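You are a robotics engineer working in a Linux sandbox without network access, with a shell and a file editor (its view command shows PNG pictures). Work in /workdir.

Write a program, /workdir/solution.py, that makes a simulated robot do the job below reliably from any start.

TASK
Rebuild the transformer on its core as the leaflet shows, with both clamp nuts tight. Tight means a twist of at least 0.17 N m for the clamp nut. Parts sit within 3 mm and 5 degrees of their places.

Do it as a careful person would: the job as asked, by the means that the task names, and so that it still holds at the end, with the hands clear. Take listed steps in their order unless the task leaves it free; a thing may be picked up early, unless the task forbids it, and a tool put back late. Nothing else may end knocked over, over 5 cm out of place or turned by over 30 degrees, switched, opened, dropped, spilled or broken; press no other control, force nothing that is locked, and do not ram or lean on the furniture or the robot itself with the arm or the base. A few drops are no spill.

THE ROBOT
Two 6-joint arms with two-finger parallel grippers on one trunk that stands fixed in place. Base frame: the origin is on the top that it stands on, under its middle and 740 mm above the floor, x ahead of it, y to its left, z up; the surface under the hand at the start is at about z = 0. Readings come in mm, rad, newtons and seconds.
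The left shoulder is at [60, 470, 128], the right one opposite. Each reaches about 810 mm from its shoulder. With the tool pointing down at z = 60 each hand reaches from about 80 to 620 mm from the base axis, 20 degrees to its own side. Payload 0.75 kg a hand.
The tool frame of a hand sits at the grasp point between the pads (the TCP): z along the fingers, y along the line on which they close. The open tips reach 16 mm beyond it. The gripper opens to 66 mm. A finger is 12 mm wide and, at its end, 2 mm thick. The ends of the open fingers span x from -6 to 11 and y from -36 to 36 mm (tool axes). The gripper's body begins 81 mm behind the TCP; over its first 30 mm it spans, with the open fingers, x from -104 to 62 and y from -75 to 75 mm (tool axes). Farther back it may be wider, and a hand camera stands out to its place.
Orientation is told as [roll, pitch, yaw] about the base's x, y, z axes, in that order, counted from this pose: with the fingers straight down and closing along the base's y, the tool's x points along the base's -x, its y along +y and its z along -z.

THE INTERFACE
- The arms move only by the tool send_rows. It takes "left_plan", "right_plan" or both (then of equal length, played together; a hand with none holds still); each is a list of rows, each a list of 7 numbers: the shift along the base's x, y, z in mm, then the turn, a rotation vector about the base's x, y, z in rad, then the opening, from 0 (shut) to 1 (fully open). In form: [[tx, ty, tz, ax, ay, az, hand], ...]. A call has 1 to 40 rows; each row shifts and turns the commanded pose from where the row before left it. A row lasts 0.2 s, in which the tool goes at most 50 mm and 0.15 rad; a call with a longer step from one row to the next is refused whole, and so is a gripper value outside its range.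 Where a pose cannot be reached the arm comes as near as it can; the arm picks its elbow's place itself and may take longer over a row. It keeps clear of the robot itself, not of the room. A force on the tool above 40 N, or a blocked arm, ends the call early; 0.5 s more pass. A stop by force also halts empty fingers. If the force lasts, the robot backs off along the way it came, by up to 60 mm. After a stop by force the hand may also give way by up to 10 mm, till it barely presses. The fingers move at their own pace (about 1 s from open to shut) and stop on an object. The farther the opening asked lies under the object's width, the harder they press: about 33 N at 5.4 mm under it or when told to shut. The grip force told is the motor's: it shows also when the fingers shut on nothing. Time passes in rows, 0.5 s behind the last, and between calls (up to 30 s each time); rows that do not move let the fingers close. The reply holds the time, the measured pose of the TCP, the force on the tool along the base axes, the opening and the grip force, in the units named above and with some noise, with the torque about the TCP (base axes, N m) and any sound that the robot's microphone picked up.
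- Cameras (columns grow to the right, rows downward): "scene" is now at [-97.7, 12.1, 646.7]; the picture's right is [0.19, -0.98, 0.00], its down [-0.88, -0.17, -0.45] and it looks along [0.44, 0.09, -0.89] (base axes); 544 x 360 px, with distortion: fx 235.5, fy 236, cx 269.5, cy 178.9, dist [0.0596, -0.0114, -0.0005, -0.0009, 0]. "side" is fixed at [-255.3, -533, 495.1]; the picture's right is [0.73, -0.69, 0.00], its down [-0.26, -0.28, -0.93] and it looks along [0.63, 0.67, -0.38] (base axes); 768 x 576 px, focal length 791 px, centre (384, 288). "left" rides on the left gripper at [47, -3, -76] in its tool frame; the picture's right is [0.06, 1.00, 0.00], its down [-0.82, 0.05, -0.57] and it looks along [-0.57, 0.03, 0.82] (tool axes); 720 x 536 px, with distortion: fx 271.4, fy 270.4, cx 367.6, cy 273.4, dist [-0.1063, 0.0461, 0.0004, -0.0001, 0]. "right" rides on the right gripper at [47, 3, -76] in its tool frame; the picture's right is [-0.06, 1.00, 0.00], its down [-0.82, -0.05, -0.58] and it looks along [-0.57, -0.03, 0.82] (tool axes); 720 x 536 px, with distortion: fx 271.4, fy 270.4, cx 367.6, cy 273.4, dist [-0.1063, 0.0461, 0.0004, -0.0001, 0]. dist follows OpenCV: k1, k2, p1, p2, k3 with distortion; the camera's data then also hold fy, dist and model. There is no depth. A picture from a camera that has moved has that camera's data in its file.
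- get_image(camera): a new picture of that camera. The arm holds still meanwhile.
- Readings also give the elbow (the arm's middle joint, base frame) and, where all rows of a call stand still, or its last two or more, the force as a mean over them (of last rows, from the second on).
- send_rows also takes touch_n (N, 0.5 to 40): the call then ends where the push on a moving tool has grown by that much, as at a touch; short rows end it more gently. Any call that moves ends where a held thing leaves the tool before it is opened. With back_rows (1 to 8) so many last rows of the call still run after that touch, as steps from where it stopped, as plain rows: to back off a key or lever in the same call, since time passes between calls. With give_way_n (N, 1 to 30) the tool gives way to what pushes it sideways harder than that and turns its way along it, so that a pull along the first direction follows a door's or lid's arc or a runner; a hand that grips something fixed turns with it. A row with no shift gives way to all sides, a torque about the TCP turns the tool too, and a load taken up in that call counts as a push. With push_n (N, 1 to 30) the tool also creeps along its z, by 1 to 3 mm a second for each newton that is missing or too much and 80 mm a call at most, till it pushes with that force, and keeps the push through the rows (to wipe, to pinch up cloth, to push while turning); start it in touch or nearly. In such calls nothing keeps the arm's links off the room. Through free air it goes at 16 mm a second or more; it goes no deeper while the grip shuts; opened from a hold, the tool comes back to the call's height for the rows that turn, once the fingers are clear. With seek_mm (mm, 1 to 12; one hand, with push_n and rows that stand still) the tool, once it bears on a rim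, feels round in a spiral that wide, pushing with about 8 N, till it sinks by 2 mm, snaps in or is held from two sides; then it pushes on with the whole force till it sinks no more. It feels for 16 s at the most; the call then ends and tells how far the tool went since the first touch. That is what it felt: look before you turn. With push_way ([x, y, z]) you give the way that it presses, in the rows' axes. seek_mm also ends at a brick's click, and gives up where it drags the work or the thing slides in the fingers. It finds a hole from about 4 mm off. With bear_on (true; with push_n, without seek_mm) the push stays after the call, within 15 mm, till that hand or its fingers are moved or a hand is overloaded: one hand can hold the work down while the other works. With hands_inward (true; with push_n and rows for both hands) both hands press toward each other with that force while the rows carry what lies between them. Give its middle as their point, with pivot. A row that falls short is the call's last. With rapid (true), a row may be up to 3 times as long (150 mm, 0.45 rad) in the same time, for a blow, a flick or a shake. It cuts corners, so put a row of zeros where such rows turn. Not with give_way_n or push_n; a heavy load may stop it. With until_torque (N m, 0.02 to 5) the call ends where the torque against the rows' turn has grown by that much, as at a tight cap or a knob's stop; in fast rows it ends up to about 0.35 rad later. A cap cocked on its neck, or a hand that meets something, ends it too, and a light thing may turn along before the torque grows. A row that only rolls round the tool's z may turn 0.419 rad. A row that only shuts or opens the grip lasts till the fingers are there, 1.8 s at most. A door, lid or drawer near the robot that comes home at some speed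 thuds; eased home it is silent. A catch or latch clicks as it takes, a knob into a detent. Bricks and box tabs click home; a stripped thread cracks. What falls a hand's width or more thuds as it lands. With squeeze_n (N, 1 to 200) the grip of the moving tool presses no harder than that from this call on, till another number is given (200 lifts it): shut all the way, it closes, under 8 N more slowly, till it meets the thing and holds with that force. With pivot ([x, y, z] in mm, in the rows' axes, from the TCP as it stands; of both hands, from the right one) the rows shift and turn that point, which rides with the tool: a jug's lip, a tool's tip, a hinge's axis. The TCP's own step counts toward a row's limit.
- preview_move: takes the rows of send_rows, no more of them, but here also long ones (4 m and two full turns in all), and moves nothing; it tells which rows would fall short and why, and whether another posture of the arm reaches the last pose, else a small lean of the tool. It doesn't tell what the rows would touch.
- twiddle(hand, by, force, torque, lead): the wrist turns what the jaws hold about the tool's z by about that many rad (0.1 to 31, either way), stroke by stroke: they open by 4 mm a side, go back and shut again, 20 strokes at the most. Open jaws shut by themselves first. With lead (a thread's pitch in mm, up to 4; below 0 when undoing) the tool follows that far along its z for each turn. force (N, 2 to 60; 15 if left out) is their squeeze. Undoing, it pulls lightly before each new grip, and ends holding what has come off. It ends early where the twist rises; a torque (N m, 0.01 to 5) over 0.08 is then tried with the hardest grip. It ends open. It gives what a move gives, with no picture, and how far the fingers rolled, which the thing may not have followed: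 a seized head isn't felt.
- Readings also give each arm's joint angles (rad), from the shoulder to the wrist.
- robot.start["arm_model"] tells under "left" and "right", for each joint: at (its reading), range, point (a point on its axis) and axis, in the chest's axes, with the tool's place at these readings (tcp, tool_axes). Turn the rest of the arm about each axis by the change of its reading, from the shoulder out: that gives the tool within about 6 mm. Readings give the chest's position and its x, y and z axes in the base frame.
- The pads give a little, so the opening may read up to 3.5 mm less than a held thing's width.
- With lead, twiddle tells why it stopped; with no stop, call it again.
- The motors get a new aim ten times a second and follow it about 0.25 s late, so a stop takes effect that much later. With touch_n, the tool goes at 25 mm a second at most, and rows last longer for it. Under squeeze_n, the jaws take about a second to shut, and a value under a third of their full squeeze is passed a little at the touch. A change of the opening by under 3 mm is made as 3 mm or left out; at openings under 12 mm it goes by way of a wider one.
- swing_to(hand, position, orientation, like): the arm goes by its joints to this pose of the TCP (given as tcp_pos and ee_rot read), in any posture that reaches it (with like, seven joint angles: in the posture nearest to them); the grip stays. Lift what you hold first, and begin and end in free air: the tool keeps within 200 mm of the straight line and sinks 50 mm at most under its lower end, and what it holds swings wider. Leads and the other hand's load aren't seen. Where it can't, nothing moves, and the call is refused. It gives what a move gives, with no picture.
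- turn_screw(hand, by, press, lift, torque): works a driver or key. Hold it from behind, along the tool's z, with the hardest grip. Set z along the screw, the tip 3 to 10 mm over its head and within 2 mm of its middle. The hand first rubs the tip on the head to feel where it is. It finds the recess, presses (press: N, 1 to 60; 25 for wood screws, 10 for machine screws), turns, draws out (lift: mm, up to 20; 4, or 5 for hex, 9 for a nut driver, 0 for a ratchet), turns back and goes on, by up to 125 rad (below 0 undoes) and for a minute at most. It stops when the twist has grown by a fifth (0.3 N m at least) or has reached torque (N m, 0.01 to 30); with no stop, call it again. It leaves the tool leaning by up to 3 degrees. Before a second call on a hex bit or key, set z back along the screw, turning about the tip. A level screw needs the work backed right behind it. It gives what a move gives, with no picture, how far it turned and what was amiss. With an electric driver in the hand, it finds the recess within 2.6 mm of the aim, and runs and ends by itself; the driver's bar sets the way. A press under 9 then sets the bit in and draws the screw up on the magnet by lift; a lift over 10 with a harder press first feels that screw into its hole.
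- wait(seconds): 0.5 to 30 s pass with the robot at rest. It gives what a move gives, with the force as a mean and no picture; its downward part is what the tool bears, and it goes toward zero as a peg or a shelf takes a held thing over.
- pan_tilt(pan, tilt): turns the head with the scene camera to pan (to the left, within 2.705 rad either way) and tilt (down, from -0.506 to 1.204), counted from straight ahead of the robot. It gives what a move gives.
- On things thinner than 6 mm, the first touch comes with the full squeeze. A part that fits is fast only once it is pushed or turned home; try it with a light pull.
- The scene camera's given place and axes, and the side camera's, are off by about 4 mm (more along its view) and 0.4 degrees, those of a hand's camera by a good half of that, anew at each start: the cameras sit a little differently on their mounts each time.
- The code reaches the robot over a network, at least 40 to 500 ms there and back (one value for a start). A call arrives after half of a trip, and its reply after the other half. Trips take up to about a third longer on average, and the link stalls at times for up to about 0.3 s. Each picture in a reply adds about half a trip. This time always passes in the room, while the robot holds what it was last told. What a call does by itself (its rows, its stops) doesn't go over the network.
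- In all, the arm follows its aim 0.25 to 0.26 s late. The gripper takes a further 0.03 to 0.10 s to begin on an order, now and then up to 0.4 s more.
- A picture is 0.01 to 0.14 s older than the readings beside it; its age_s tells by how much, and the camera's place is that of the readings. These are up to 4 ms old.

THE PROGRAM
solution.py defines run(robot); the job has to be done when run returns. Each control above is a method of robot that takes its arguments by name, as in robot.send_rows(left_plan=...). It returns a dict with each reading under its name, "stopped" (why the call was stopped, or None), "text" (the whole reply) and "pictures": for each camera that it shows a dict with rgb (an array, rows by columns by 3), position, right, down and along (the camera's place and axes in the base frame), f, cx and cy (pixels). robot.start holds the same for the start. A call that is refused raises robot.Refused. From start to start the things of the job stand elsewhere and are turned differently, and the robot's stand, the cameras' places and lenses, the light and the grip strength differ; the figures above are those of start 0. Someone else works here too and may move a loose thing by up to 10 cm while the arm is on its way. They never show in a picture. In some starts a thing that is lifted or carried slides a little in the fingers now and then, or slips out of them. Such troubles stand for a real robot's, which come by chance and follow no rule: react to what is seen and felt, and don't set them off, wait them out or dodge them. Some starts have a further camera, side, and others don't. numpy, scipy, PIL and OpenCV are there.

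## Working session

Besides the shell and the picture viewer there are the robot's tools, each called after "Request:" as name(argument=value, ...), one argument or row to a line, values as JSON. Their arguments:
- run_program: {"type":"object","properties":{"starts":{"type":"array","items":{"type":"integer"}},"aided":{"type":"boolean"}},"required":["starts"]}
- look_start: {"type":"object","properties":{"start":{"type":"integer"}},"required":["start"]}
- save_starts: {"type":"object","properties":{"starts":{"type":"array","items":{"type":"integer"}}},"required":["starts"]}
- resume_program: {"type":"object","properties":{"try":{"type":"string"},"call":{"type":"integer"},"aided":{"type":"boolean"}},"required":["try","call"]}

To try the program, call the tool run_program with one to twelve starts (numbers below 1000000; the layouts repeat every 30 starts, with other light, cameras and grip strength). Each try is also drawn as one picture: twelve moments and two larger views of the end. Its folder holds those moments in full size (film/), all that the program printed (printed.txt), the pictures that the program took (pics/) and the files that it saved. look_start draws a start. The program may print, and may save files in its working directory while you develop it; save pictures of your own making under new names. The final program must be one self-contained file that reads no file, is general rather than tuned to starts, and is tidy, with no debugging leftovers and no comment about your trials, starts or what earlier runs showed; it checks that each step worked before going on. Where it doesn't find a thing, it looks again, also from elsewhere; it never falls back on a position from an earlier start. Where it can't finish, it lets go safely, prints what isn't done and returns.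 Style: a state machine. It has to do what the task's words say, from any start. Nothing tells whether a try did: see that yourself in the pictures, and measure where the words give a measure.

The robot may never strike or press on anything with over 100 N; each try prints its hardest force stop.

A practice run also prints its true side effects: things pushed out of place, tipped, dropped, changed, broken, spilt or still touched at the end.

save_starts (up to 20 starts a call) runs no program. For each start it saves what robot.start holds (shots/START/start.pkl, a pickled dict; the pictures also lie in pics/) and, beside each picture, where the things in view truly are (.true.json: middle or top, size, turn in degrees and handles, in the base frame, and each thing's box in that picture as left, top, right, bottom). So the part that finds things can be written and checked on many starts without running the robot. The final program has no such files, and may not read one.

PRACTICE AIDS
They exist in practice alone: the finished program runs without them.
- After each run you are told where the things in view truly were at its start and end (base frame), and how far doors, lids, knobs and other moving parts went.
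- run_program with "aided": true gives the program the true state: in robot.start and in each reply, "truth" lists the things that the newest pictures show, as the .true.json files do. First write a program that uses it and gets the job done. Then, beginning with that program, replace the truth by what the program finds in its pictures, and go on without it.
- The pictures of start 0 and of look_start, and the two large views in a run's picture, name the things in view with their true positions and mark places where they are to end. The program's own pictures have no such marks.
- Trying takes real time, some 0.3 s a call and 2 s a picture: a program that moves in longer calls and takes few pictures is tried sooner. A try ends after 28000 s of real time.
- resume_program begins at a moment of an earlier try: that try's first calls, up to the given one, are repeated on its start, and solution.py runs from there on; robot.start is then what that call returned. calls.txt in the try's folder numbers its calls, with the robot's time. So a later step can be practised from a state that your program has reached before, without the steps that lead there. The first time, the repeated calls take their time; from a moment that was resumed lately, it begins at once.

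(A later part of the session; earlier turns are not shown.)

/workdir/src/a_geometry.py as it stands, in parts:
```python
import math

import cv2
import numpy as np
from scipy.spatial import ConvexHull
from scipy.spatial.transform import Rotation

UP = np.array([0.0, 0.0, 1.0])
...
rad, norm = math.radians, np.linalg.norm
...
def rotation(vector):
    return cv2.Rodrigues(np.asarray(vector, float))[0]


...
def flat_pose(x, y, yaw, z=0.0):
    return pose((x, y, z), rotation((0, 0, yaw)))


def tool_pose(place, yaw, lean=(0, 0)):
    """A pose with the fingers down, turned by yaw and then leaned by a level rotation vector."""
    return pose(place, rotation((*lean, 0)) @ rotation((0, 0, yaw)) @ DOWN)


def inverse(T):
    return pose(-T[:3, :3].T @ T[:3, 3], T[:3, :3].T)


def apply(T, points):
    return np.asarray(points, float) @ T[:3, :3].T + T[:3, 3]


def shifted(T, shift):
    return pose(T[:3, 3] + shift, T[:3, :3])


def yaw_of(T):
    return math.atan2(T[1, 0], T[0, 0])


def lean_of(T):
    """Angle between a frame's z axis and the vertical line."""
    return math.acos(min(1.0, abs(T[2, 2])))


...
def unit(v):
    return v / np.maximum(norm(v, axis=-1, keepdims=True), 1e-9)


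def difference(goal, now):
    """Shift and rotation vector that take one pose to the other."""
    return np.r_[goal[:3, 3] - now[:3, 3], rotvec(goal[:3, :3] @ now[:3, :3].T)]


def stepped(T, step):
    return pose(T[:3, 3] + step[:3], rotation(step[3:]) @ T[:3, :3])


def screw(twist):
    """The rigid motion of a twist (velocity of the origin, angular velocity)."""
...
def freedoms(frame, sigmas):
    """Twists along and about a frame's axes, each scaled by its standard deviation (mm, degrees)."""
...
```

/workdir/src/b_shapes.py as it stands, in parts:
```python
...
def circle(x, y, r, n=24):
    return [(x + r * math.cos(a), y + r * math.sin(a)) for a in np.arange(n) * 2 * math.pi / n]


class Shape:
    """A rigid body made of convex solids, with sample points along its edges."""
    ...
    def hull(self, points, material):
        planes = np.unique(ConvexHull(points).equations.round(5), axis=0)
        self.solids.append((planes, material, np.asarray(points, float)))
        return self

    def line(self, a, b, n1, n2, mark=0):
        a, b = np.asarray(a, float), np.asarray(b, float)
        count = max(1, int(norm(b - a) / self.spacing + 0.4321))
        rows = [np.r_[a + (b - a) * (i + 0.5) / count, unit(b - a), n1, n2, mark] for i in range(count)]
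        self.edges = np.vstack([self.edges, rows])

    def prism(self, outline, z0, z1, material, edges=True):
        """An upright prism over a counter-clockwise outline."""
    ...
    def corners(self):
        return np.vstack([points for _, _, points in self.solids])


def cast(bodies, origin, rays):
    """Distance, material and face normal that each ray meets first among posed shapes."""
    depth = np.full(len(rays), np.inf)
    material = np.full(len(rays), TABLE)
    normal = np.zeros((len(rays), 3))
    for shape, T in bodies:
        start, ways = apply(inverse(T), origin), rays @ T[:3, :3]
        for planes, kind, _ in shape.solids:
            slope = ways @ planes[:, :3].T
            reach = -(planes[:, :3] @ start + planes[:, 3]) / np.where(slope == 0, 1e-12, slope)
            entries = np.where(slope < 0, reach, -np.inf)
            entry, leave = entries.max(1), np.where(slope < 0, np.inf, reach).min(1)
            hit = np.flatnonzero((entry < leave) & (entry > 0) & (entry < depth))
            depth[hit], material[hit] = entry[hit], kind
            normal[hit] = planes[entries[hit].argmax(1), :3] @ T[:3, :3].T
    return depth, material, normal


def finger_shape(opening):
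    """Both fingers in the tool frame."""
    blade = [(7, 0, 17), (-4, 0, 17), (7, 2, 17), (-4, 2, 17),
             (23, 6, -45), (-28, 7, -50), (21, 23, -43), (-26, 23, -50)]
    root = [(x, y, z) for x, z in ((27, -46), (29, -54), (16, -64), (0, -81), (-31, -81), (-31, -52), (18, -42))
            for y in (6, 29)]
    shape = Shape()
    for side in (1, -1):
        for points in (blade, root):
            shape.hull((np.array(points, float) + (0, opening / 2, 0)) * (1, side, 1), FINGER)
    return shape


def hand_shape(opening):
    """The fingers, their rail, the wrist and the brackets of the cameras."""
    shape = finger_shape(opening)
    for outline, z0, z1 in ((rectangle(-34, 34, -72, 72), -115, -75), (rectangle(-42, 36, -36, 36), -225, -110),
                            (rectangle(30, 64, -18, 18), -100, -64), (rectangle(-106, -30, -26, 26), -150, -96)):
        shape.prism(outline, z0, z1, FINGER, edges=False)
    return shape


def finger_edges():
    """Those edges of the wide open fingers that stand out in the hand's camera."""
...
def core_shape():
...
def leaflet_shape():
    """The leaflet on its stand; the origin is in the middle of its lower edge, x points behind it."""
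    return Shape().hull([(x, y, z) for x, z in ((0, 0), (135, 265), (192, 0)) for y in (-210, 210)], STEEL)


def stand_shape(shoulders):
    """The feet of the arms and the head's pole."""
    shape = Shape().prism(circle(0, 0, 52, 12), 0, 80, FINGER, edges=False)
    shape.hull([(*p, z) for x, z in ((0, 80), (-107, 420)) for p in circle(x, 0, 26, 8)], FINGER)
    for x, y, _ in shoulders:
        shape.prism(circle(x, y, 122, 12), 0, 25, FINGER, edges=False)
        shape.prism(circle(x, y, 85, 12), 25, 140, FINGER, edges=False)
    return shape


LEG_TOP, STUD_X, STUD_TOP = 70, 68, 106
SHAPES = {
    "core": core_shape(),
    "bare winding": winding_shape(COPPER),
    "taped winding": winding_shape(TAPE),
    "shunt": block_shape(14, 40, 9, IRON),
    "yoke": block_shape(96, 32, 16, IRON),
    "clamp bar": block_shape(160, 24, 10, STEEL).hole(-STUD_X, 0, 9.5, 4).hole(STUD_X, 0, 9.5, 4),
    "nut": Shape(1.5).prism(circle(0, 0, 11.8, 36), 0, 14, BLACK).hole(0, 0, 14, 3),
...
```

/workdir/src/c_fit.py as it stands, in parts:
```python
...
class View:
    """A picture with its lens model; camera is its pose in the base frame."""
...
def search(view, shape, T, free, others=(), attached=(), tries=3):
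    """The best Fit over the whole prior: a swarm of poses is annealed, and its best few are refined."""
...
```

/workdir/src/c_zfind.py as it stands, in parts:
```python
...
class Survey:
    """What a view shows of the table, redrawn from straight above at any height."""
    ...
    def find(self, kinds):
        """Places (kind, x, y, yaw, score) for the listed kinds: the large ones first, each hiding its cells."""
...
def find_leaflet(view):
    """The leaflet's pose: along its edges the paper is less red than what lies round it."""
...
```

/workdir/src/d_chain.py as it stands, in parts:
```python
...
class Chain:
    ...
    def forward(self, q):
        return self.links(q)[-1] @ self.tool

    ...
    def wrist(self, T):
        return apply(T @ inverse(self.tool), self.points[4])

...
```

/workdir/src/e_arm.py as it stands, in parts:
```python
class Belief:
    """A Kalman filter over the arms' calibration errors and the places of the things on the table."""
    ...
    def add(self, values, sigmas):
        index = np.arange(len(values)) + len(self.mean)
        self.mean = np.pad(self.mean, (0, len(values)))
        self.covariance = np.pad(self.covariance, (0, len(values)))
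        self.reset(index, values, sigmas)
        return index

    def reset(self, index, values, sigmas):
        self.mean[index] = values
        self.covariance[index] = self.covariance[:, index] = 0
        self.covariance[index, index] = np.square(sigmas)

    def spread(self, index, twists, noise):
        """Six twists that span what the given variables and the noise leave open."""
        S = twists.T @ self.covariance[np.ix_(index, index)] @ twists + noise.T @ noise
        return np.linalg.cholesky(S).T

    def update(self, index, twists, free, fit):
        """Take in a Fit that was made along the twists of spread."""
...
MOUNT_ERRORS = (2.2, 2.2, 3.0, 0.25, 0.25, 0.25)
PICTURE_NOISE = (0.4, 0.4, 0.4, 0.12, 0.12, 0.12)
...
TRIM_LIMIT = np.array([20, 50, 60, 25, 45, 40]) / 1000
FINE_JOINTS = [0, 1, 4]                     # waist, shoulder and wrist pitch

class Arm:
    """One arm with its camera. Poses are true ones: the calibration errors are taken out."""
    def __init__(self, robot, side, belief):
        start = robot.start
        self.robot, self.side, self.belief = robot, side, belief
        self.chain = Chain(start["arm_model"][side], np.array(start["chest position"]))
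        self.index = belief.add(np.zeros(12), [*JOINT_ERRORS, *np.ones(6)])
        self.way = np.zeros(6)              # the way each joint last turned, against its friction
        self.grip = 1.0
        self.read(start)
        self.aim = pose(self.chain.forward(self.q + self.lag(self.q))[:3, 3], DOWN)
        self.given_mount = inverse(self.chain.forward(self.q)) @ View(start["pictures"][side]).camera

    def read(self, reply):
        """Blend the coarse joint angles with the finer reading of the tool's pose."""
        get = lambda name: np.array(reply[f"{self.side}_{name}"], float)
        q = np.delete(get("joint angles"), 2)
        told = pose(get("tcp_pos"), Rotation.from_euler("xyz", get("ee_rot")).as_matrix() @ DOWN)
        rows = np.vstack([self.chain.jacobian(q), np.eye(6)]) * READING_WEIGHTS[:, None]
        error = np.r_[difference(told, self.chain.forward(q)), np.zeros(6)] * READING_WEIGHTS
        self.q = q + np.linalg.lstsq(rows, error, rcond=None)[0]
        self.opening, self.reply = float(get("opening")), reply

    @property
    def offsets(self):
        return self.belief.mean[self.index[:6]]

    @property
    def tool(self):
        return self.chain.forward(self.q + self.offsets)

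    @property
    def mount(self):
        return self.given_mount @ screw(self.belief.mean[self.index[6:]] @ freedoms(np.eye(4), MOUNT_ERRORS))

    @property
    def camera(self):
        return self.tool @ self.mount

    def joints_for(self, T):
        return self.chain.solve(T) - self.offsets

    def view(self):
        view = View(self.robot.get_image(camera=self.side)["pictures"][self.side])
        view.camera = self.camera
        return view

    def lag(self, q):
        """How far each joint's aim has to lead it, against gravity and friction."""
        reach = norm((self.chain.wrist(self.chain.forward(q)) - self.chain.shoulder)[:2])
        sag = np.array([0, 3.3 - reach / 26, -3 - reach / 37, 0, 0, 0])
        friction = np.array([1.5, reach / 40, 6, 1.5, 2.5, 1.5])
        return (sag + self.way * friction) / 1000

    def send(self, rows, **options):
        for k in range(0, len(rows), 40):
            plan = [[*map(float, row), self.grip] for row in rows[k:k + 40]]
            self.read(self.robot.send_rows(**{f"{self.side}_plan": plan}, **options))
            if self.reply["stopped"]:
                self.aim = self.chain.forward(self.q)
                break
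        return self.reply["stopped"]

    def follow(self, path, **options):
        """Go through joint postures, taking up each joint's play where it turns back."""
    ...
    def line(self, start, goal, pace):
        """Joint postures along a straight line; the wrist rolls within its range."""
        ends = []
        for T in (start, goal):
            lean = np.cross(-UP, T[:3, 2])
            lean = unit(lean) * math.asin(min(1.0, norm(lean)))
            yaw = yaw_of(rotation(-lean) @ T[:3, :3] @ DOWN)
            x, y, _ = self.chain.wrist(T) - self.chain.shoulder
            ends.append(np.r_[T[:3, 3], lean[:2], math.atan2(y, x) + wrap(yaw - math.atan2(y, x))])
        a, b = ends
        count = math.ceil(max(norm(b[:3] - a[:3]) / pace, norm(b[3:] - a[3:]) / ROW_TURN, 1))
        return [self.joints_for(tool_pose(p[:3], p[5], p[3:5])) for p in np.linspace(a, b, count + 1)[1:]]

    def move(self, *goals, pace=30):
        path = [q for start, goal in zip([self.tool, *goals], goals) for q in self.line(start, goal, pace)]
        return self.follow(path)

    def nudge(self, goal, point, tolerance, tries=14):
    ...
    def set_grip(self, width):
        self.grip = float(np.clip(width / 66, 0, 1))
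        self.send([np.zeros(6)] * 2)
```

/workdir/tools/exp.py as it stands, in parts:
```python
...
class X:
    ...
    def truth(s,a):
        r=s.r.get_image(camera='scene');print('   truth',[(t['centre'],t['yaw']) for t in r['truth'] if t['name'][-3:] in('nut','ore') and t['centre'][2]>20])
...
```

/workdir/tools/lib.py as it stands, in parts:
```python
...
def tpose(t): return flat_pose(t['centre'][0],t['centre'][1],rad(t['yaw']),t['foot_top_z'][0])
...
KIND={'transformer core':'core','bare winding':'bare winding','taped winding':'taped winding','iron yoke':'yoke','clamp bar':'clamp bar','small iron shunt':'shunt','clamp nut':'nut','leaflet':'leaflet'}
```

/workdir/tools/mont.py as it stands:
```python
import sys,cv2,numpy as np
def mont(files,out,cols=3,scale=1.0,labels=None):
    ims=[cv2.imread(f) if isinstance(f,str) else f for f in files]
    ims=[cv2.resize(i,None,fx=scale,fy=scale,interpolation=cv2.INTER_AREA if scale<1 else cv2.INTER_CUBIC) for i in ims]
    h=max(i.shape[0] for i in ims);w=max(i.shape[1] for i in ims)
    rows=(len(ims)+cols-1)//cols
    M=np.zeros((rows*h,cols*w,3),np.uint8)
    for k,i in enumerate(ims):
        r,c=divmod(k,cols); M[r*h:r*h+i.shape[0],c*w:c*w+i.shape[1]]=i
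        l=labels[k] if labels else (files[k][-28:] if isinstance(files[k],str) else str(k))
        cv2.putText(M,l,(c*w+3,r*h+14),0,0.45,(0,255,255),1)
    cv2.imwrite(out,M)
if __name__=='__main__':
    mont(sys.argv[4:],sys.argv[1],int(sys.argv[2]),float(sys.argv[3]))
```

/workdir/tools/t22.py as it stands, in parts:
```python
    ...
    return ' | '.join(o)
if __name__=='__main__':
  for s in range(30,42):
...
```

```bash
cd /workdir && python - <<'EOF'
s=open('src/a_geometry.py').read()
s=s.replace("import math\n\nimport cv2","import math\nfrom collections import namedtuple\nfrom enum import Enum, auto\nfrom functools import cached_property, lru_cache\n\nimport cv2")
s=s.replace('''def shifted(T, shift):
    return pose(T[:3, 3] + shift, T[:3, :3])
''','''def shifted(T, shift):
    return pose(T[:3, 3] + shift, T[:3, :3])


def at_height(T, z):
    return pose((*T[:2, 3], z), T[:3, :3])
''')
open('src/a_geometry.py','w').write(s)

s=open('src/b_shapes.py').read()
s=s.replace('''        return np.vstack([points for _, _, points in self.solids])
''','''        return np.vstack([points for _, _, points in self.solids])

    @cached_property
    def cloud(self):
        """Points all over the surface."""
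        clouds = [self.corners(), self.edges[::2, :3]]
        for planes, _, corners in self.solids:
            low, high = corners.min(0), corners.max(0)
            step = 2 * self.spacing + 1
            axes = [np.linspace(a, b, int((b - a) / step) + 2) for a, b in zip(low, high)]
            points = np.stack(np.meshgrid(*axes), -1).reshape(-1, 3)
            heights = points @ planes[:, :3].T + planes[:, 3]
            height, face = heights.max(1), planes[heights.argmax(1), :3]
            keep = (height < 0.01) & (height > -step / 1.5) & (face[:, 2] > -0.9)
            clouds.append((points - height[:, None] * face)[keep])
        return np.vstack(clouds)

    def clearance(self, T, cloud):
        """The distance, up to 40 mm, from this shape at a pose to the nearest point of a cloud."""
        local = apply(inverse(T), cloud[abs(cloud[:, :2] - T[:2, 3]).max(1) < 220])
        gaps = [40.0]
        for planes, _, corners in self.solids:
            near = local[((local > corners.min(0) - 40) & (local < corners.max(0) + 40)).all(1)]
            gaps.append((near @ planes[:, :3].T + planes[:, 3]).max(1).min(initial=40))
        return min(gaps)
''')
s=s.replace("def finger_shape(opening):","def finger_shape(opening):").replace("def hand_shape(opening):","@lru_cache(maxsize=None)\ndef hand_shape(opening):")
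s=s.replace("return Shape().hull([(x, y, z) for x, z in ((0, 0), (135","return Shape(4).hull([(x, y, z) for x, z in ((0, 0), (135")
s=s.replace("shape = Shape().prism(circle(0, 0, 52, 12)","shape = Shape(4).prism(circle(0, 0, 52, 12)")
s=s.replace('''    "core": core_shape(),''','''    "leaflet": leaflet_shape(),
    "core": core_shape(),''')
open('src/b_shapes.py','w').write(s)

s=open('src/e_arm.py').read()
s=s.replace('''    def spread(self, index''','''    def derive(self, index, values, sigmas, source, slopes):
        """Start variables afresh whose errors also follow, by these slopes, those of the source variables."""
        self.reset(index, values, sigmas)
        shared = slopes @ self.covariance[source]
        self.covariance[index] += shared
        self.covariance[:, index] += shared.T
        self.covariance[np.ix_(index, index)] += shared[:, source] @ slopes.T

    def spread(self, index''')
s=s.replace('''FINE_JOINTS =''','''EASY_STRETCH, FULL_STRETCH = 555, 597       # from the shoulder to the wrist
FINE_JOINTS =''')
s=s.replace('''    def view(self):''','''    @property
    def camera_twists(self):
        """How each calibration error moves the camera."""
        return np.vstack([self.chain.twists(self.q + self.offsets), freedoms(self.camera, MOUNT_ERRORS)])

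    def stretch(self, T):
        return norm(self.chain.wrist(T) - self.chain.shoulder)

    def strain(self, T):
        """Zero for an easy pose, one at the end of the arm's reach, infinite if it can't be taken."""
        stretch = self.stretch(T)
        if stretch > FULL_STRETCH:
            return math.inf
        q = self.joints_for(T)
        if (q < self.chain.range[:, 0] + 0.15).any() or (q > self.chain.range[:, 1] - 0.15).any():
            return math.inf
        return (max(0, stretch - EASY_STRETCH) / (FULL_STRETCH - EASY_STRETCH)) ** 2 + 0.01 * q[5] ** 2

    def within_reach(self, T):
        """The pose, leaned outward about the TCP as far as the length of the arm asks for."""
        axis = unit(np.cross(T[:3, 3] - self.chain.shoulder, UP))
        while self.stretch(T) > FULL_STRETCH and lean_of(T) < 1.2:
            T = pose(T[:3, 3], rotation(0.02 * axis) @ T[:3, :3])
        return T

    def view(self):''')
s=s.replace('''        return [self.joints_for(tool_pose(p[:3], p[5], p[3:5])) for p in np.linspace(a, b, count + 1)[1:]]

    def move(self, *goals, pace=30):
        path = [q for start, goal in zip([self.tool, *goals], goals) for q in self.line(start, goal, pace)]
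        return self.follow(path)
''','''        return [self.within_reach(tool_pose(p[:3], p[5], p[3:5])) for p in np.linspace(a, b, count + 1)[1:]]

    def path(self, goals, pace=30):
        """Poses from here through the goals, with a halt at each corner."""
        poses = []
        for start, goal in zip([self.tool, *goals], goals):
            poses += poses[-1:] + self.line(start, goal, pace)
        return poses

    def move(self, *goals, pace=30, **options):
        return self.follow([self.joints_for(T) for T in self.path(goals, pace)], **options)

    def relax(self, width=None):
        """Stop pressing on anything, and then take the fingers to a width if one is given."""
        self.way[:] = 0
        aim = self.chain.forward(self.q + self.lag(self.q))
        step, self.aim = difference(aim, self.aim), aim
        self.send([step / 2] * 2 + [np.zeros(6)])
        if width is not None:
            self.set_grip(width)
''').replace('"""Joint postures along a straight line;','"""Poses along a straight line;')
s=s.replace('''            if self.reply["stopped"]:
''','''            if self.reply["stopped"] or "out of reach" in self.reply["text"]:
''').replace("self.aim = self.chain.forward(self.q)\n                break","self.aim = self.chain.forward(self.q)\n                break")
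s=s.replace('''        self.grip = 1.0
''','''        self.grip = 1.0
        self.calibrated = False
''')
open('src/e_arm.py','w').write(s)
EOF
cat > src/f_world.py <<'EOF'
# ---------------------------------------------------------------- what is known of the table

PARTS = ("bare winding", "taped winding", "yoke", "clamp bar", "shunt", "shunt", "nut", "nut")
HEAD_ERRORS = (4, 4, 6, 0.4, 0.4, 0.4)
GOOD_FIT = {"core": 0.45, "bare winding": 0.4, "taped winding": 0.4, "yoke": 0.36, "clamp bar": 0.42,
            "shunt": 0.33, "nut": 0.3}


class Thing:
    """A thing lies on the table, or it rides on a carrier: a hand or the core."""

    def __init__(self, kind, belief):
        self.kind, self.shape, self.belief = kind, SHAPES[kind], belief
        self.index = belief.add(np.zeros(3), np.ones(3))
        self.found = False
        self.inspected = False              # seen from close by where it lies now
        self.carrier, self.riding = None, None

    @property
    def pose(self):
        if self.carrier is None:
            return flat_pose(*self.belief.mean[self.index])
        return (self.carrier.tool if isinstance(self.carrier, Arm) else self.carrier.pose) @ self.riding

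    def lay(self, place, sigmas, source, twists, ray=UP):
        """It lies at this place, as told by a camera or a hand whose errors move it by these twists."""
        shifts = twists[:, :3] + np.cross(twists[:, 3:], (*place[:2], 0))
        shifts -= np.outer(shifts[:, 2], ray / ray[2])
        self.belief.derive(self.index, place, sigmas, source, np.c_[shifts[:, :2], twists[:, 5]].T)
        self.found, self.inspected, self.carrier = True, False, None


class World:
    """The arms and the things, kept up to date from the pictures."""

    def __init__(self, robot):
        self.robot, self.belief = robot, Belief()
        self.arms = [Arm(robot, side, self.belief) for side in ("left", "right")]
        self.head = self.belief.add(np.zeros(6), np.ones(6))
        self.stand = stand_shape([arm.chain.shoulder for arm in self.arms])
        self.leaflet, self.core, *self.parts = (Thing(kind, self.belief) for kind in ("leaflet", "core", *PARTS))
        for arm in self.arms:
            view = View(robot.start["pictures"][arm.side])
            self.sight_fingers(arm, view)

    def bodies(self, without=()):
        things = (self.leaflet, self.core, *self.parts)
        return [(thing.shape, thing.pose) for thing in things if thing.found and thing not in without]

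    def obstacles(self, without=()):
        return np.vstack([self.stand.cloud, *(apply(T, shape.cloud) for shape, T in self.bodies(without))])

    def loose(self):
        return [thing for thing in (self.core, *self.parts) if thing.carrier is None]

    def missing(self):
        return [thing for thing in self.loose() if not thing.found]

    def load(self, arm):
        return next((part for part in self.parts if part.carrier is arm), None)

    def survey_from_head(self):
        view = View(self.robot.get_image(camera="scene")["pictures"]["scene"])
        twists = freedoms(view.camera, HEAD_ERRORS)
        view.camera = screw(self.belief.mean[self.head] @ twists) @ view.camera
        T = find_leaflet(view)
        self.leaflet.lay((*T[:2, 3], yaw_of(T)), (4, 4, 0.02), self.head, twists, T[:3, 3] - view.camera[:3, 3])
        sought = [thing for thing in self.loose() if thing is not self.core or not thing.found]
        self.survey(view, sought, self.head, twists, [])

    def survey_from_hand(self, arm):
        self.survey(arm.view(), self.missing(), arm.index, arm.camera_twists, [(finger_shape(arm.opening), arm.tool)])

    def survey(self, view, sought, source, twists, hands):
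        """Look for things over the whole view; those still near their known places are left as they are."""
        bodies = [(self.stand, np.eye(4)), *hands, *self.bodies(sought)]
        places = Survey(view, bodies).find([thing.kind for thing in sought])
        gap = lambda thing, place: norm(thing.pose[:2, 3] - place[1:3]) if thing.found else 500
        pairs = [(thing, place) for thing in sought for place in places if place[0] == thing.kind]
        while pairs:
            thing, place = min(pairs, key=lambda pair: gap(*pair))
            pairs = [pair for pair in pairs if pair[0] is not thing and pair[1] is not place]
            if gap(thing, place) > 12:
                thing.lay(place[1:4], (3, 3, 0.08), source, twists, (*place[1:3], 0) - view.camera[:3, 3])

    def sight_fingers(self, arm, view):
        """The fingers in the hand's own picture tell how its camera is mounted."""
        view.camera = arm.camera
        index, twists = arm.index[6:], -arm.camera_twists[6:]
        free = self.belief.spread(index, twists, freedoms(view.camera, (0.3, 0.3, 0.3, 0.05, 0.05, 0.05)))
        fit = search(view, finger_edges(), arm.tool, free)
        if fit.score > 0.6:
            self.belief.update(index, twists, free, fit)

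    def screens(self, arm, without):
        """The bodies that may hide a thing from a hand's camera."""
        near = [(shape, T) for shape, T in self.bodies(without) if norm(T[:2, 3] - arm.tool[:2, 3]) < 300]
        return [(finger_shape(arm.opening), arm.tool), *near]

    def sight(self, arm, view, thing):
        """Fit a thing that stands on the table. Gives its pose as this arm has it here, or None."""
        T = thing.pose
        index = np.r_[arm.index, thing.index]
        twists = np.vstack([-arm.camera_twists, freedoms(pose(T[:3, 3]), (1, 1, 0, 0, 0, math.degrees(1)))])
        free = self.belief.spread(index, twists, freedoms(view.camera, PICTURE_NOISE))
        riders = [part for part in self.parts if part.carrier is thing]
        screens, attached = self.screens(arm, [thing, *riders]), [(part.shape, part.riding) for part in riders]
        fit = search(view, thing.shape, T, free, screens, attached)
        if "winding" in thing.kind and not thing.inspected:
            turned = search(view, thing.shape, T @ flat_pose(0, 0, math.pi / 2), free, screens)
            if turned.score > fit.score:
                fit = turned
                self.belief.mean[thing.index[2]] += math.pi / 2
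        if fit.score < GOOD_FIT[thing.kind] or fit.count < 25:
            return None
        seen = inverse(view.camera) @ fit.pose
        self.belief.update(index, twists, free, fit)
        view.camera = arm.camera
        return view.camera @ seen

    def sight_near(self, arm, view, part, T, sigmas):
        """Fit a part that is off the table near this pose. Gives its pose, or None."""
        fit = search(view, part.shape, T, freedoms(T, sigmas), self.screens(arm, [part]))
        return fit.pose if fit.score > GOOD_FIT[part.kind] and fit.count > 15 else None


EOF
cat > src/g_plan.py <<'EOF'
# ---------------------------------------------------------------- planning

# A part's place on the core: x along the core, z of its underside, and the z at which it begins to go on.
Seat = namedtuple("Seat", "kind x z entry")
SEATS = (Seat("bare winding", 0, 22.7, 70.7), Seat("shunt", -24, 41.7, 70.7), Seat("shunt", 24, 41.7, 70.7),
         Seat("taped winding", 0, 50.7, 70.7), Seat("yoke", 0, 70.7, 70.7), Seat("clamp bar", 0, 86.7, STUD_TOP),
         Seat("nut", -STUD_X, 96.7, STUD_TOP), Seat("nut", STUD_X, 96.7, STUD_TOP))

# Where the fingers can take each kind: x, y, height of their tips, yaw, width, cost.
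# A part is fitted with a hold that costs nothing; the others only serve to bring it nearer.
QUARTER = math.pi / 2
WINDING_HOLDS = [(0, 0, 6, 0, 58, 0), (0, 23, 6, 0, 12, 1), (0, -23, 6, 0, 12, 1),
                 (24, 0, 6, QUARTER, 14, 1), (-24, 0, 6, QUARTER, 14, 1)]
HOLDS = {
    "core": [(0, 0, 28, 0, 32, 0)],
    "bare winding": WINDING_HOLDS,
    "taped winding": WINDING_HOLDS,
    "yoke": [(0, 0, 4, 0, 32, 0), (14, 0, 4, 0, 32, 2), (-14, 0, 4, 0, 32, 2)],
    "clamp bar": [(0, 0, 2.5, 0, 24, 0), (18, 0, 2.5, 0, 24, 2), (-18, 0, 2.5, 0, 24, 2)],
    "shunt": [(0, 0, 2.5, 0, 40, 0), (0, 0, 2.5, QUARTER, 14, 0.1)],
    "nut": [(0, 0, 3, yaw, 23.6, 0) for yaw in np.arange(6) * math.pi / 6],
}
PAD = np.array([0, 0, 13.0])                # the middle of the pads in the tool's frame
TIP = 17.7
EASY_RADIUS, WORST_RADIUS = 528, 545        # from a shoulder to where a part is fitted
RELAY_COST = 2.5

Grasp = namedtuple("Grasp", "pose width opening cost fitting")
# One trip of a part: to its seat (target in the core's frame), or, with no seat, to a target on the table.
Trip = namedtuple("Trip", "cost arm thing grasp target seat")


@lru_cache(maxsize=None)
def grasps(kind):
    """Tool poses in a thing's frame, upright and leaned about the line on which the fingers close."""
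    found = []
    for x, y, tip, yaw, width, cost in HOLDS[kind]:
        for half in (0, math.pi):
            for lean in (0, 12, -12, 24, -24, 36, -36, 46, -46):
                contact = tool_pose((x, y, tip + TIP - PAD[2] + abs(lean) / 15), yaw + half)
                G = contact @ pose(axes=rotation((0, rad(lean), 0))) @ pose(-PAD)
                opening = min(66, round(width) + (14 if width < 20 else 18))
                found.append(Grasp(G, width, opening, cost + (lean / 22) ** 2, cost == 0 and lean == 0))
    return sorted(found, key=lambda grasp: grasp.cost)


def effort(arm, T, opening, cloud, rise=12, margin=10):
    """What it costs to work at a tool pose, coming from above; infinite if the hand can't get there."""
    strain = arm.strain(shifted(T, rise * UP))
    if strain == math.inf:
        return strain
    gap = min(hand_shape(opening).clearance(arm.within_reach(shifted(T, z * UP)), cloud) for z in (0, 35, 70, 110))
    return math.inf if gap < 1.5 else strain + 4 * max(0, 1 - gap / margin) ** 2


def cheapest(options):
    """The option whose first entry is lowest, or None if there is no finite one."""
    return min((option for option in options if option[0] < math.inf), key=lambda option: option[0], default=None)


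class Planner:
    """Chooses arms, grasps and the places where one arm leaves a part for the other."""

    def __init__(self, world):
        self.world = world

    def takes(self, thing, T, cloud, arms=None, choice=None):
        """(cost, arm, grasp) for each way to take a thing that lies at this pose, cheapest first."""
        ways = []
        for arm in arms or self.world.arms:
            for grasp in choice or grasps(thing.kind):
                if sum(cost < grasp.cost for cost, way, _ in ways if way is arm) >= 4:
                    break
                ways.append((grasp.cost + effort(arm, T @ grasp.pose, grasp.opening, cloud), arm, grasp))
        return sorted((way for way in ways if way[0] < math.inf), key=lambda way: way[0])

    def fitting(self, arm, G, opening, seat, cloud):
        """(cost, pose on the core) for the best way round to seat a part that is held with the tool at G."""
        yaws = np.arange(8) * math.pi / 4 if seat.kind == "nut" else (0, math.pi)
        targets = [flat_pose(seat.x, 0, yaw, seat.z) for yaw in yaws]
        return cheapest((3 * effort(arm, self.world.core.pose @ target @ G, opening, cloud,
                                    seat.entry - seat.z + 10, 3), target) for target in targets)

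    def next_trip(self, seat):
        """The trip that brings a part straight to this seat, or else nearer to the arm that can seat it."""
        world, trips = self.world, []
        parts = [part for part in world.parts if part.kind == seat.kind and part.carrier is None and part.found]
        upright = [grasp for grasp in grasps(seat.kind) if grasp.fitting]
        cloud = world.obstacles()
        fits = [(self.fitting(arm, upright[0].pose, upright[0].opening, seat, cloud), arm) for arm in world.arms]
        fits = {arm: fit[0] for fit, arm in fits if fit}
        for part in parts if fits else ():
            for cost, arm, grasp in self.takes(part, part.pose, world.obstacles([part]), list(fits), upright):
                trips.append(Trip(cost + fits[arm], arm, part, grasp, None, seat))
        builder = min(fits, key=fits.get, default=None)
        if builder and all(trip.cost > RELAY_COST + fits[builder] for trip in trips):
            relays = (self.relay(part, builder) for part in parts)
            trips += [trip._replace(cost=trip.cost + RELAY_COST + fits[builder]) for trip in relays if trip]
        return cheapest(trips)

    def relay(self, part, taker, reserved=()):
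        """A trip to a free place on the table where the taker can pick the part up for fitting."""
        cloud = np.vstack([self.world.obstacles([part]), *reserved])
        takes = self.takes(part, part.pose, self.world.obstacles([part]))
        upright = [grasp for grasp in grasps(part.kind) if grasp.fitting]
        spots = GRID[::8, 8:-80:8].reshape(-1, 2)
        room = cKDTree(cloud[:, :2]).query(spots)[0] - abs(part.shape.corners()[:, 1]).max()
        far = lambda arm: np.maximum(norm(spots - arm.chain.shoulder[:2], axis=1) - 500, 0) / 40
        best = None
        for cost, arm, grasp in takes[:4]:
            rank = far(arm) ** 2 + far(taker) ** 2 + (np.maximum(70 - room, 0) / 25) ** 2
            rank += norm(spots - part.pose[:2, 3], axis=1) / 1000 + 100 * (spots[:, 0] < 70)
            for k in np.argsort(rank)[:40]:
                if best and best.cost < cost + 0.3 * rank[k] + 0.3:
                    break
                for yaw in np.arange(12) * math.pi / 6:
                    T = flat_pose(*spots[k], yaw)
                    total = cost + 0.3 * rank[k] + effort(arm, T @ grasp.pose, grasp.opening, cloud, margin=20)
                    if total < math.inf and part.shape.clearance(T, cloud) > 14:
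                        total += min(effort(taker, T @ g.pose, g.opening, cloud, margin=20) for g in upright[:4])
                        best = cheapest([Trip(total, arm, part, grasp, T, None), *([best] if best else [])])
        return best

    def radius(self, poses):
        """For poses of the core, how far the worst of its middle and its studs is from the nearer shoulder."""
        points = np.array([apply(T, [(x, 0, 0) for x in (-STUD_X, 0, STUD_X)])[:, :2] for T in poses])
        return np.min([norm(points - arm.chain.shoulder[:2], axis=2) for arm in self.world.arms], 0).max(1)

    def core_trip(self):
        """The trip that slides a core which stands too far off within reach, or first clears its way."""
        world, core = self.world, self.world.core
        start = core.pose
        steps = np.stack(np.meshgrid(np.arange(-160, 21, 8), np.arange(-96, 97, 8), (0, 0.2, -0.2, 0.4, -0.4)), -1)
        steps = steps.reshape(-1, 3)
        moved = lambda step: stepped(start, np.array([*step[:2], 0, 0, 0, step[2]]))
        radius = self.radius([moved(step) for step in steps])
        rank = (norm(steps[:, :2], axis=1) / 45) ** 2 + 2 * abs(steps[:, 2])
        rank += (np.maximum(radius - EASY_RADIUS, 0) / 8) ** 2 + 100 * (radius > WORST_RADIUS - 8)
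        cloud = world.obstacles([core])
        takes = self.takes(core, start, cloud)
        best = None
        for k in np.argsort(rank)[:150]:
            if best and best[0] < rank[k]:
                break
            stations = [moved(steps[k] * share) for share in (0.4, 0.7, 1.15)]
            swept = np.vstack([apply(T, core.shape.cloud) for T in stations])
            blocking = [part for part in world.parts if part.found and part.shape.clearance(part.pose, swept) < 8]
            if min(world.leaflet.shape.clearance(world.leaflet.pose, swept), 
                   world.stand.clearance(np.eye(4), swept)) < 8:
                continue
            for cost, arm, grasp in takes[:4]:
                cost += effort(arm, moved(steps[k]) @ grasp.pose, grasp.opening, cloud) + rank[k] + 4 * len(blocking)
                trip = Trip(cost, arm, core, grasp, moved(steps[k]), None)
                best = cheapest([(cost, trip, blocking, swept), *([best] if best else [])])
        if best is None:
            return None
        _, trip, blocking, swept = best
        return self.relay(blocking[0], trip.arm, [swept]) if blocking else trip


EOF
sed -i 's/from scipy.spatial import ConvexHull/from scipy.spatial import ConvexHull, cKDTree/' src/a_geometry.py
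cat > tools/t25.py <<'EOF'
from lib import *
import time
np.set_printoptions(suppress=True,linewidth=200,precision=2)
class R: pass
World.sight_fingers=lambda *a:None
def world(s):
    r=R();r.start=load(s);w=World(r)
    for t in truth(s):
        k=KIND[t['name']];th=[x for x in (w.leaflet,w.core,*w.parts) if x.kind==k and not x.found][0]
        T=tpose(t) if k!='leaflet' else flat_pose(*t['centre'][:2],rad(t['yaw']+90))@pose((-96,0,0))
        w.belief.mean[th.index]=(*T[:2,3],yaw_of(T));th.found=True
    return w
def put(th,T): th.belief.mean[th.index]=(*T[:2,3],yaw_of(T))
if __name__=='__main__':
  for s in map(int,sys.argv[1:]) if sys.argv[1:] else range(30):
    w=world(s);P=Planner(w);o=[];t0=time.time()
    d=lambda t:'%s%s%s'%(t.arm.side[0].upper(),'' if lean_of(t.grasp.pose)<.01 else '/%d'%round(np.degrees(lean_of(t.grasp.pose))),'w' if abs(t.grasp.pose[:2,3]).max()>13 else '')
    while P.radius([w.core.pose])[0]>WORST_RADIUS:
        t=P.core_trip()
        if not t:o.append('NO CORE TRIP');break
        o.append('[%s %s %s %.1f]'%(t.thing.kind,d(t),(difference(t.target,t.thing.pose)*[1,1,1,1,1,57])[[0,1,5]].round().astype(int),t.cost));put(t.thing,t.target)
    for seat in SEATS:
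        for k in range(3):
            t=P.next_trip(seat)
            if not t:o.append('NONE '+seat.kind);break
            if t.seat:
                t.thing.carrier=w.core;t.thing.riding=flat_pose(seat.x,0,0,seat.z);o.append('%s%s %.1f |'%(seat.kind[:2],d(t),t.cost));break
            o.append('(%s>%d,%d)'%(d(t),*t.target[:2,3]));put(t.thing,t.target)
    print(s,'%.0fs'%(time.time()-t0),' '.join(o))
EOF
python tools/t25.py
```

```text
0 3s [core L [-24  24   0] 0.9] baL 0.0 | shL 0.0 | shR 1.4 | taL 0.0 | yoL 0.0 | clL 0.4 | (R>210,0) nuL 0.0 | nuR 0.0 |
1 6s baL 0.0 | (R>170,-20) shL 0.0 | (R>170,-20) shL 0.0 | (R>150,-20) taL 0.0 | yoL 0.0 | (L/12>390,100) clL 0.0 | (R>170,-20) nuL 0.0 | (R>170,-20) nuL 0.0 |
2 1s baL 0.0 | shR 0.1 | shR 0.1 | taR 0.1 | yoL 0.0 | clL 1.1 | nuL 0.0 | nuR 0.9 |
3 3s baL 0.0 | shR 1.7 | shR 0.3 | taR 0.8 | (R/36>110,-60) yoL 0.0 | (L/36>430,140) clL 0.0 | nuL 1.1 | nuL 0.0 |
4 4s baL 0.0 | (R>250,0) shL 0.0 | (R/12>250,0) shL 0.0 | (R>250,0) taL 0.0 | yoL 0.0 | clL 0.0 | nuL 0.0 | (R>230,0) nuL 0.0 |
5 2s [core L [-32  16   0] 1.1] baL 0.1 | shR 1.8 | (R>130,20) shL 0.0 | (R>150,-20) taL 0.1 | yoL 0.0 | clL 0.4 | nuR 0.1 | nuL 0.0 |
6 3s baL 0.0 | (R>170,40) shL 0.0 | (L/12>130,60) shL 0.0 | (R>130,40) taL 0.0 | yoL 0.0 | (R>230,0) clL 0.0 | nuL 0.0 | nuL 0.9 |
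7 4s [core L [-32  -8   0] 1.4] baL 0.0 | shL 0.2 | (R>250,-20) shL 0.0 | taL 0.4 | (R>250,-20) yoL 0.0 | clL 0.0 | nuR 0.7 | (R/24>230,0) nuL 0.0 |
8 5s baL 0.0 | shL 0.0 | (R>170,20) shL 0.3 | (R>170,-20) taL 0.0 | yoL 0.0 | (L/12>450,200) clL 0.1 | (R>230,0) nuL 0.0 | nuR 0.7 |
9 4s [core L/12 [-32  32 -23] 2.4] baL 0.1 | shL 0.1 | (R>170,20) shL 0.1 | (R>170,20) taL 0.1 | yoL 0.1 | clL 0.6 | nuL 0.4 | (R>230,0) nuL 0.2 |
10 5s baL 0.1 | (R>190,-40) shL 0.1 | (R>190,-40) shL 0.1 | (R>190,-40) taL 0.1 | yoL 0.1 | clL 0.1 | nuL 0.0 | (R>150,-20) nuL 0.0 |
11 4s baL 0.0 | shL 0.0 | shR 0.3 | taR 0.0 | yoL 0.0 | clL 0.1 | nuR 0.0 | (R>110,-60) nuL 0.0 |
12 4s [core L [-48   0 -11] 2.6] baL 0.1 | (R>130,20) shL 0.0 | (R>130,20) shL 0.9 | (R>150,40) taL 0.1 | yoL 0.1 | clL 0.5 | nuL 0.2 | (R/12>450,-160) nuR 0.6 |
13 3s baL 0.0 | shL 0.0 | (R>150,20) shL 0.0 | (R>150,20) taL 0.0 | (R>170,-20) yoL 0.0 | clL 0.1 | nuL 0.0 | (R>230,0) nuL 0.0 |
14 1s baL 0.0 | shL 0.0 | shR 1.5 | (R>210,40) taL 0.0 | yoL 0.0 | clL 0.1 | nuL 0.0 | nuR 0.6 |
15 4s (L>130,20) baR 0.0 | shR 0.0 | (L>130,20) shR 0.0 | taR 0.4 | (L>130,20) yoR 0.0 | (L>130,40) clR 0.0 | nuR 0.0 | (L/12>130,20) nuR 0.0 |
16 2s (L>150,20) baR 0.0 | shR 0.0 | shR 0.0 | (R/12w>370,-140) taR 0.0 | (L>150,20) yoR 0.0 | clR 0.2 | nuR 0.0 | nuR 0.1 |
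17 4s baL 0.3 | (R>110,-60) shL 0.0 | shR 2.3 | (R>110,-60) taL 0.3 | (R>110,-60) yoL 0.3 | clL 1.0 | nuL 0.0 | (L/24>230,0) nuR 0.3 |
18 3s [core L [-32  -8   0] 0.5] baL 0.0 | (R>250,40) shL 0.0 | shR 2.2 | (R>250,40) taL 0.0 | yoL 0.0 | clL 0.1 | nuL 0.0 | nuR 0.3 |
19 4s baL 0.1 | (R>130,-40) shL 0.1 | (R>130,-40) shL 0.1 | (R/12>150,-40) taL 0.0 | yoL 0.0 | clL 0.0 | nuL 0.0 | (R>130,-40) nuL 0.0 |
20 1s baL 0.0 | shL 0.1 | shL 0.5 | taR 1.5 | yoL 0.0 | clL 1.0 | nuL 0.0 | nuL 0.0 |
21 2s baL 2.3 | shR 0.3 | shR 0.1 | taR 0.0 | yoR 0.0 | (L/12>130,20) clR 0.1 | nuL 0.0 | nuR 0.0 |
22 2s baL 0.1 | shL 0.0 | shR 0.5 | (R>130,-40) taL 0.0 | yoL 0.0 | (R>130,-40) clL 0.0 | nuL 0.0 | nuR 0.0 |
23 1s baL 0.0 | shR 0.0 | shR 0.0 | taR 0.0 | yoL 0.0 | clL 0.2 | nuR 0.0 | nuL 0.0 |
24 3s baL 0.0 | (R>110,80) shL 0.0 | (R>110,80) shL 0.0 | (R>110,80) taL 0.0 | yoL 0.0 | (R>190,0) clL 0.0 | nuL 0.0 | nuL 0.0 |
25 8s (L/12w>510,260) baL 0.0 | shL 0.4 | shR 0.0 | taR 0.1 | yoL 0.0 | clL 0.6 | (R>130,40) nuL 0.0 | (R/12>410,-120) nuR 0.0 |
26 3s (L>150,20) baR 0.0 | shR 0.0 | (L>210,0) shR 0.0 | taR 0.0 | (L>230,0) yoR 0.0 | (L>230,0) clR 0.0 | nuR 0.0 | (L>230,0) nuR 0.0 |
27 2s (L>130,-60) baR 0.0 | shR 0.8 | (L/12>130,-60) shR 0.0 | taR 0.1 | yoR 0.0 | (L>170,20) clR 0.4 | nuL 0.0 | nuR 0.0 |
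28 3s [core L [-16  32   0] 0.7] baL 0.2 | shL 0.0 | (R>150,-20) shL 0.0 | (R>150,-20) taL 0.0 | yoL 0.0 | clL 0.0 | nuL 0.0 | (R>230,0) nuL 0.4 |
29 5s [core L/12 [-80  32  23] 4.8] baL 0.0 | shL 0.4 | shL 1.0 | (R>150,-20) taL 0.0 | yoL 0.1 | clL 0.0 | nuR 1.4 | (R>170,-20) nuL 0.4 |
```

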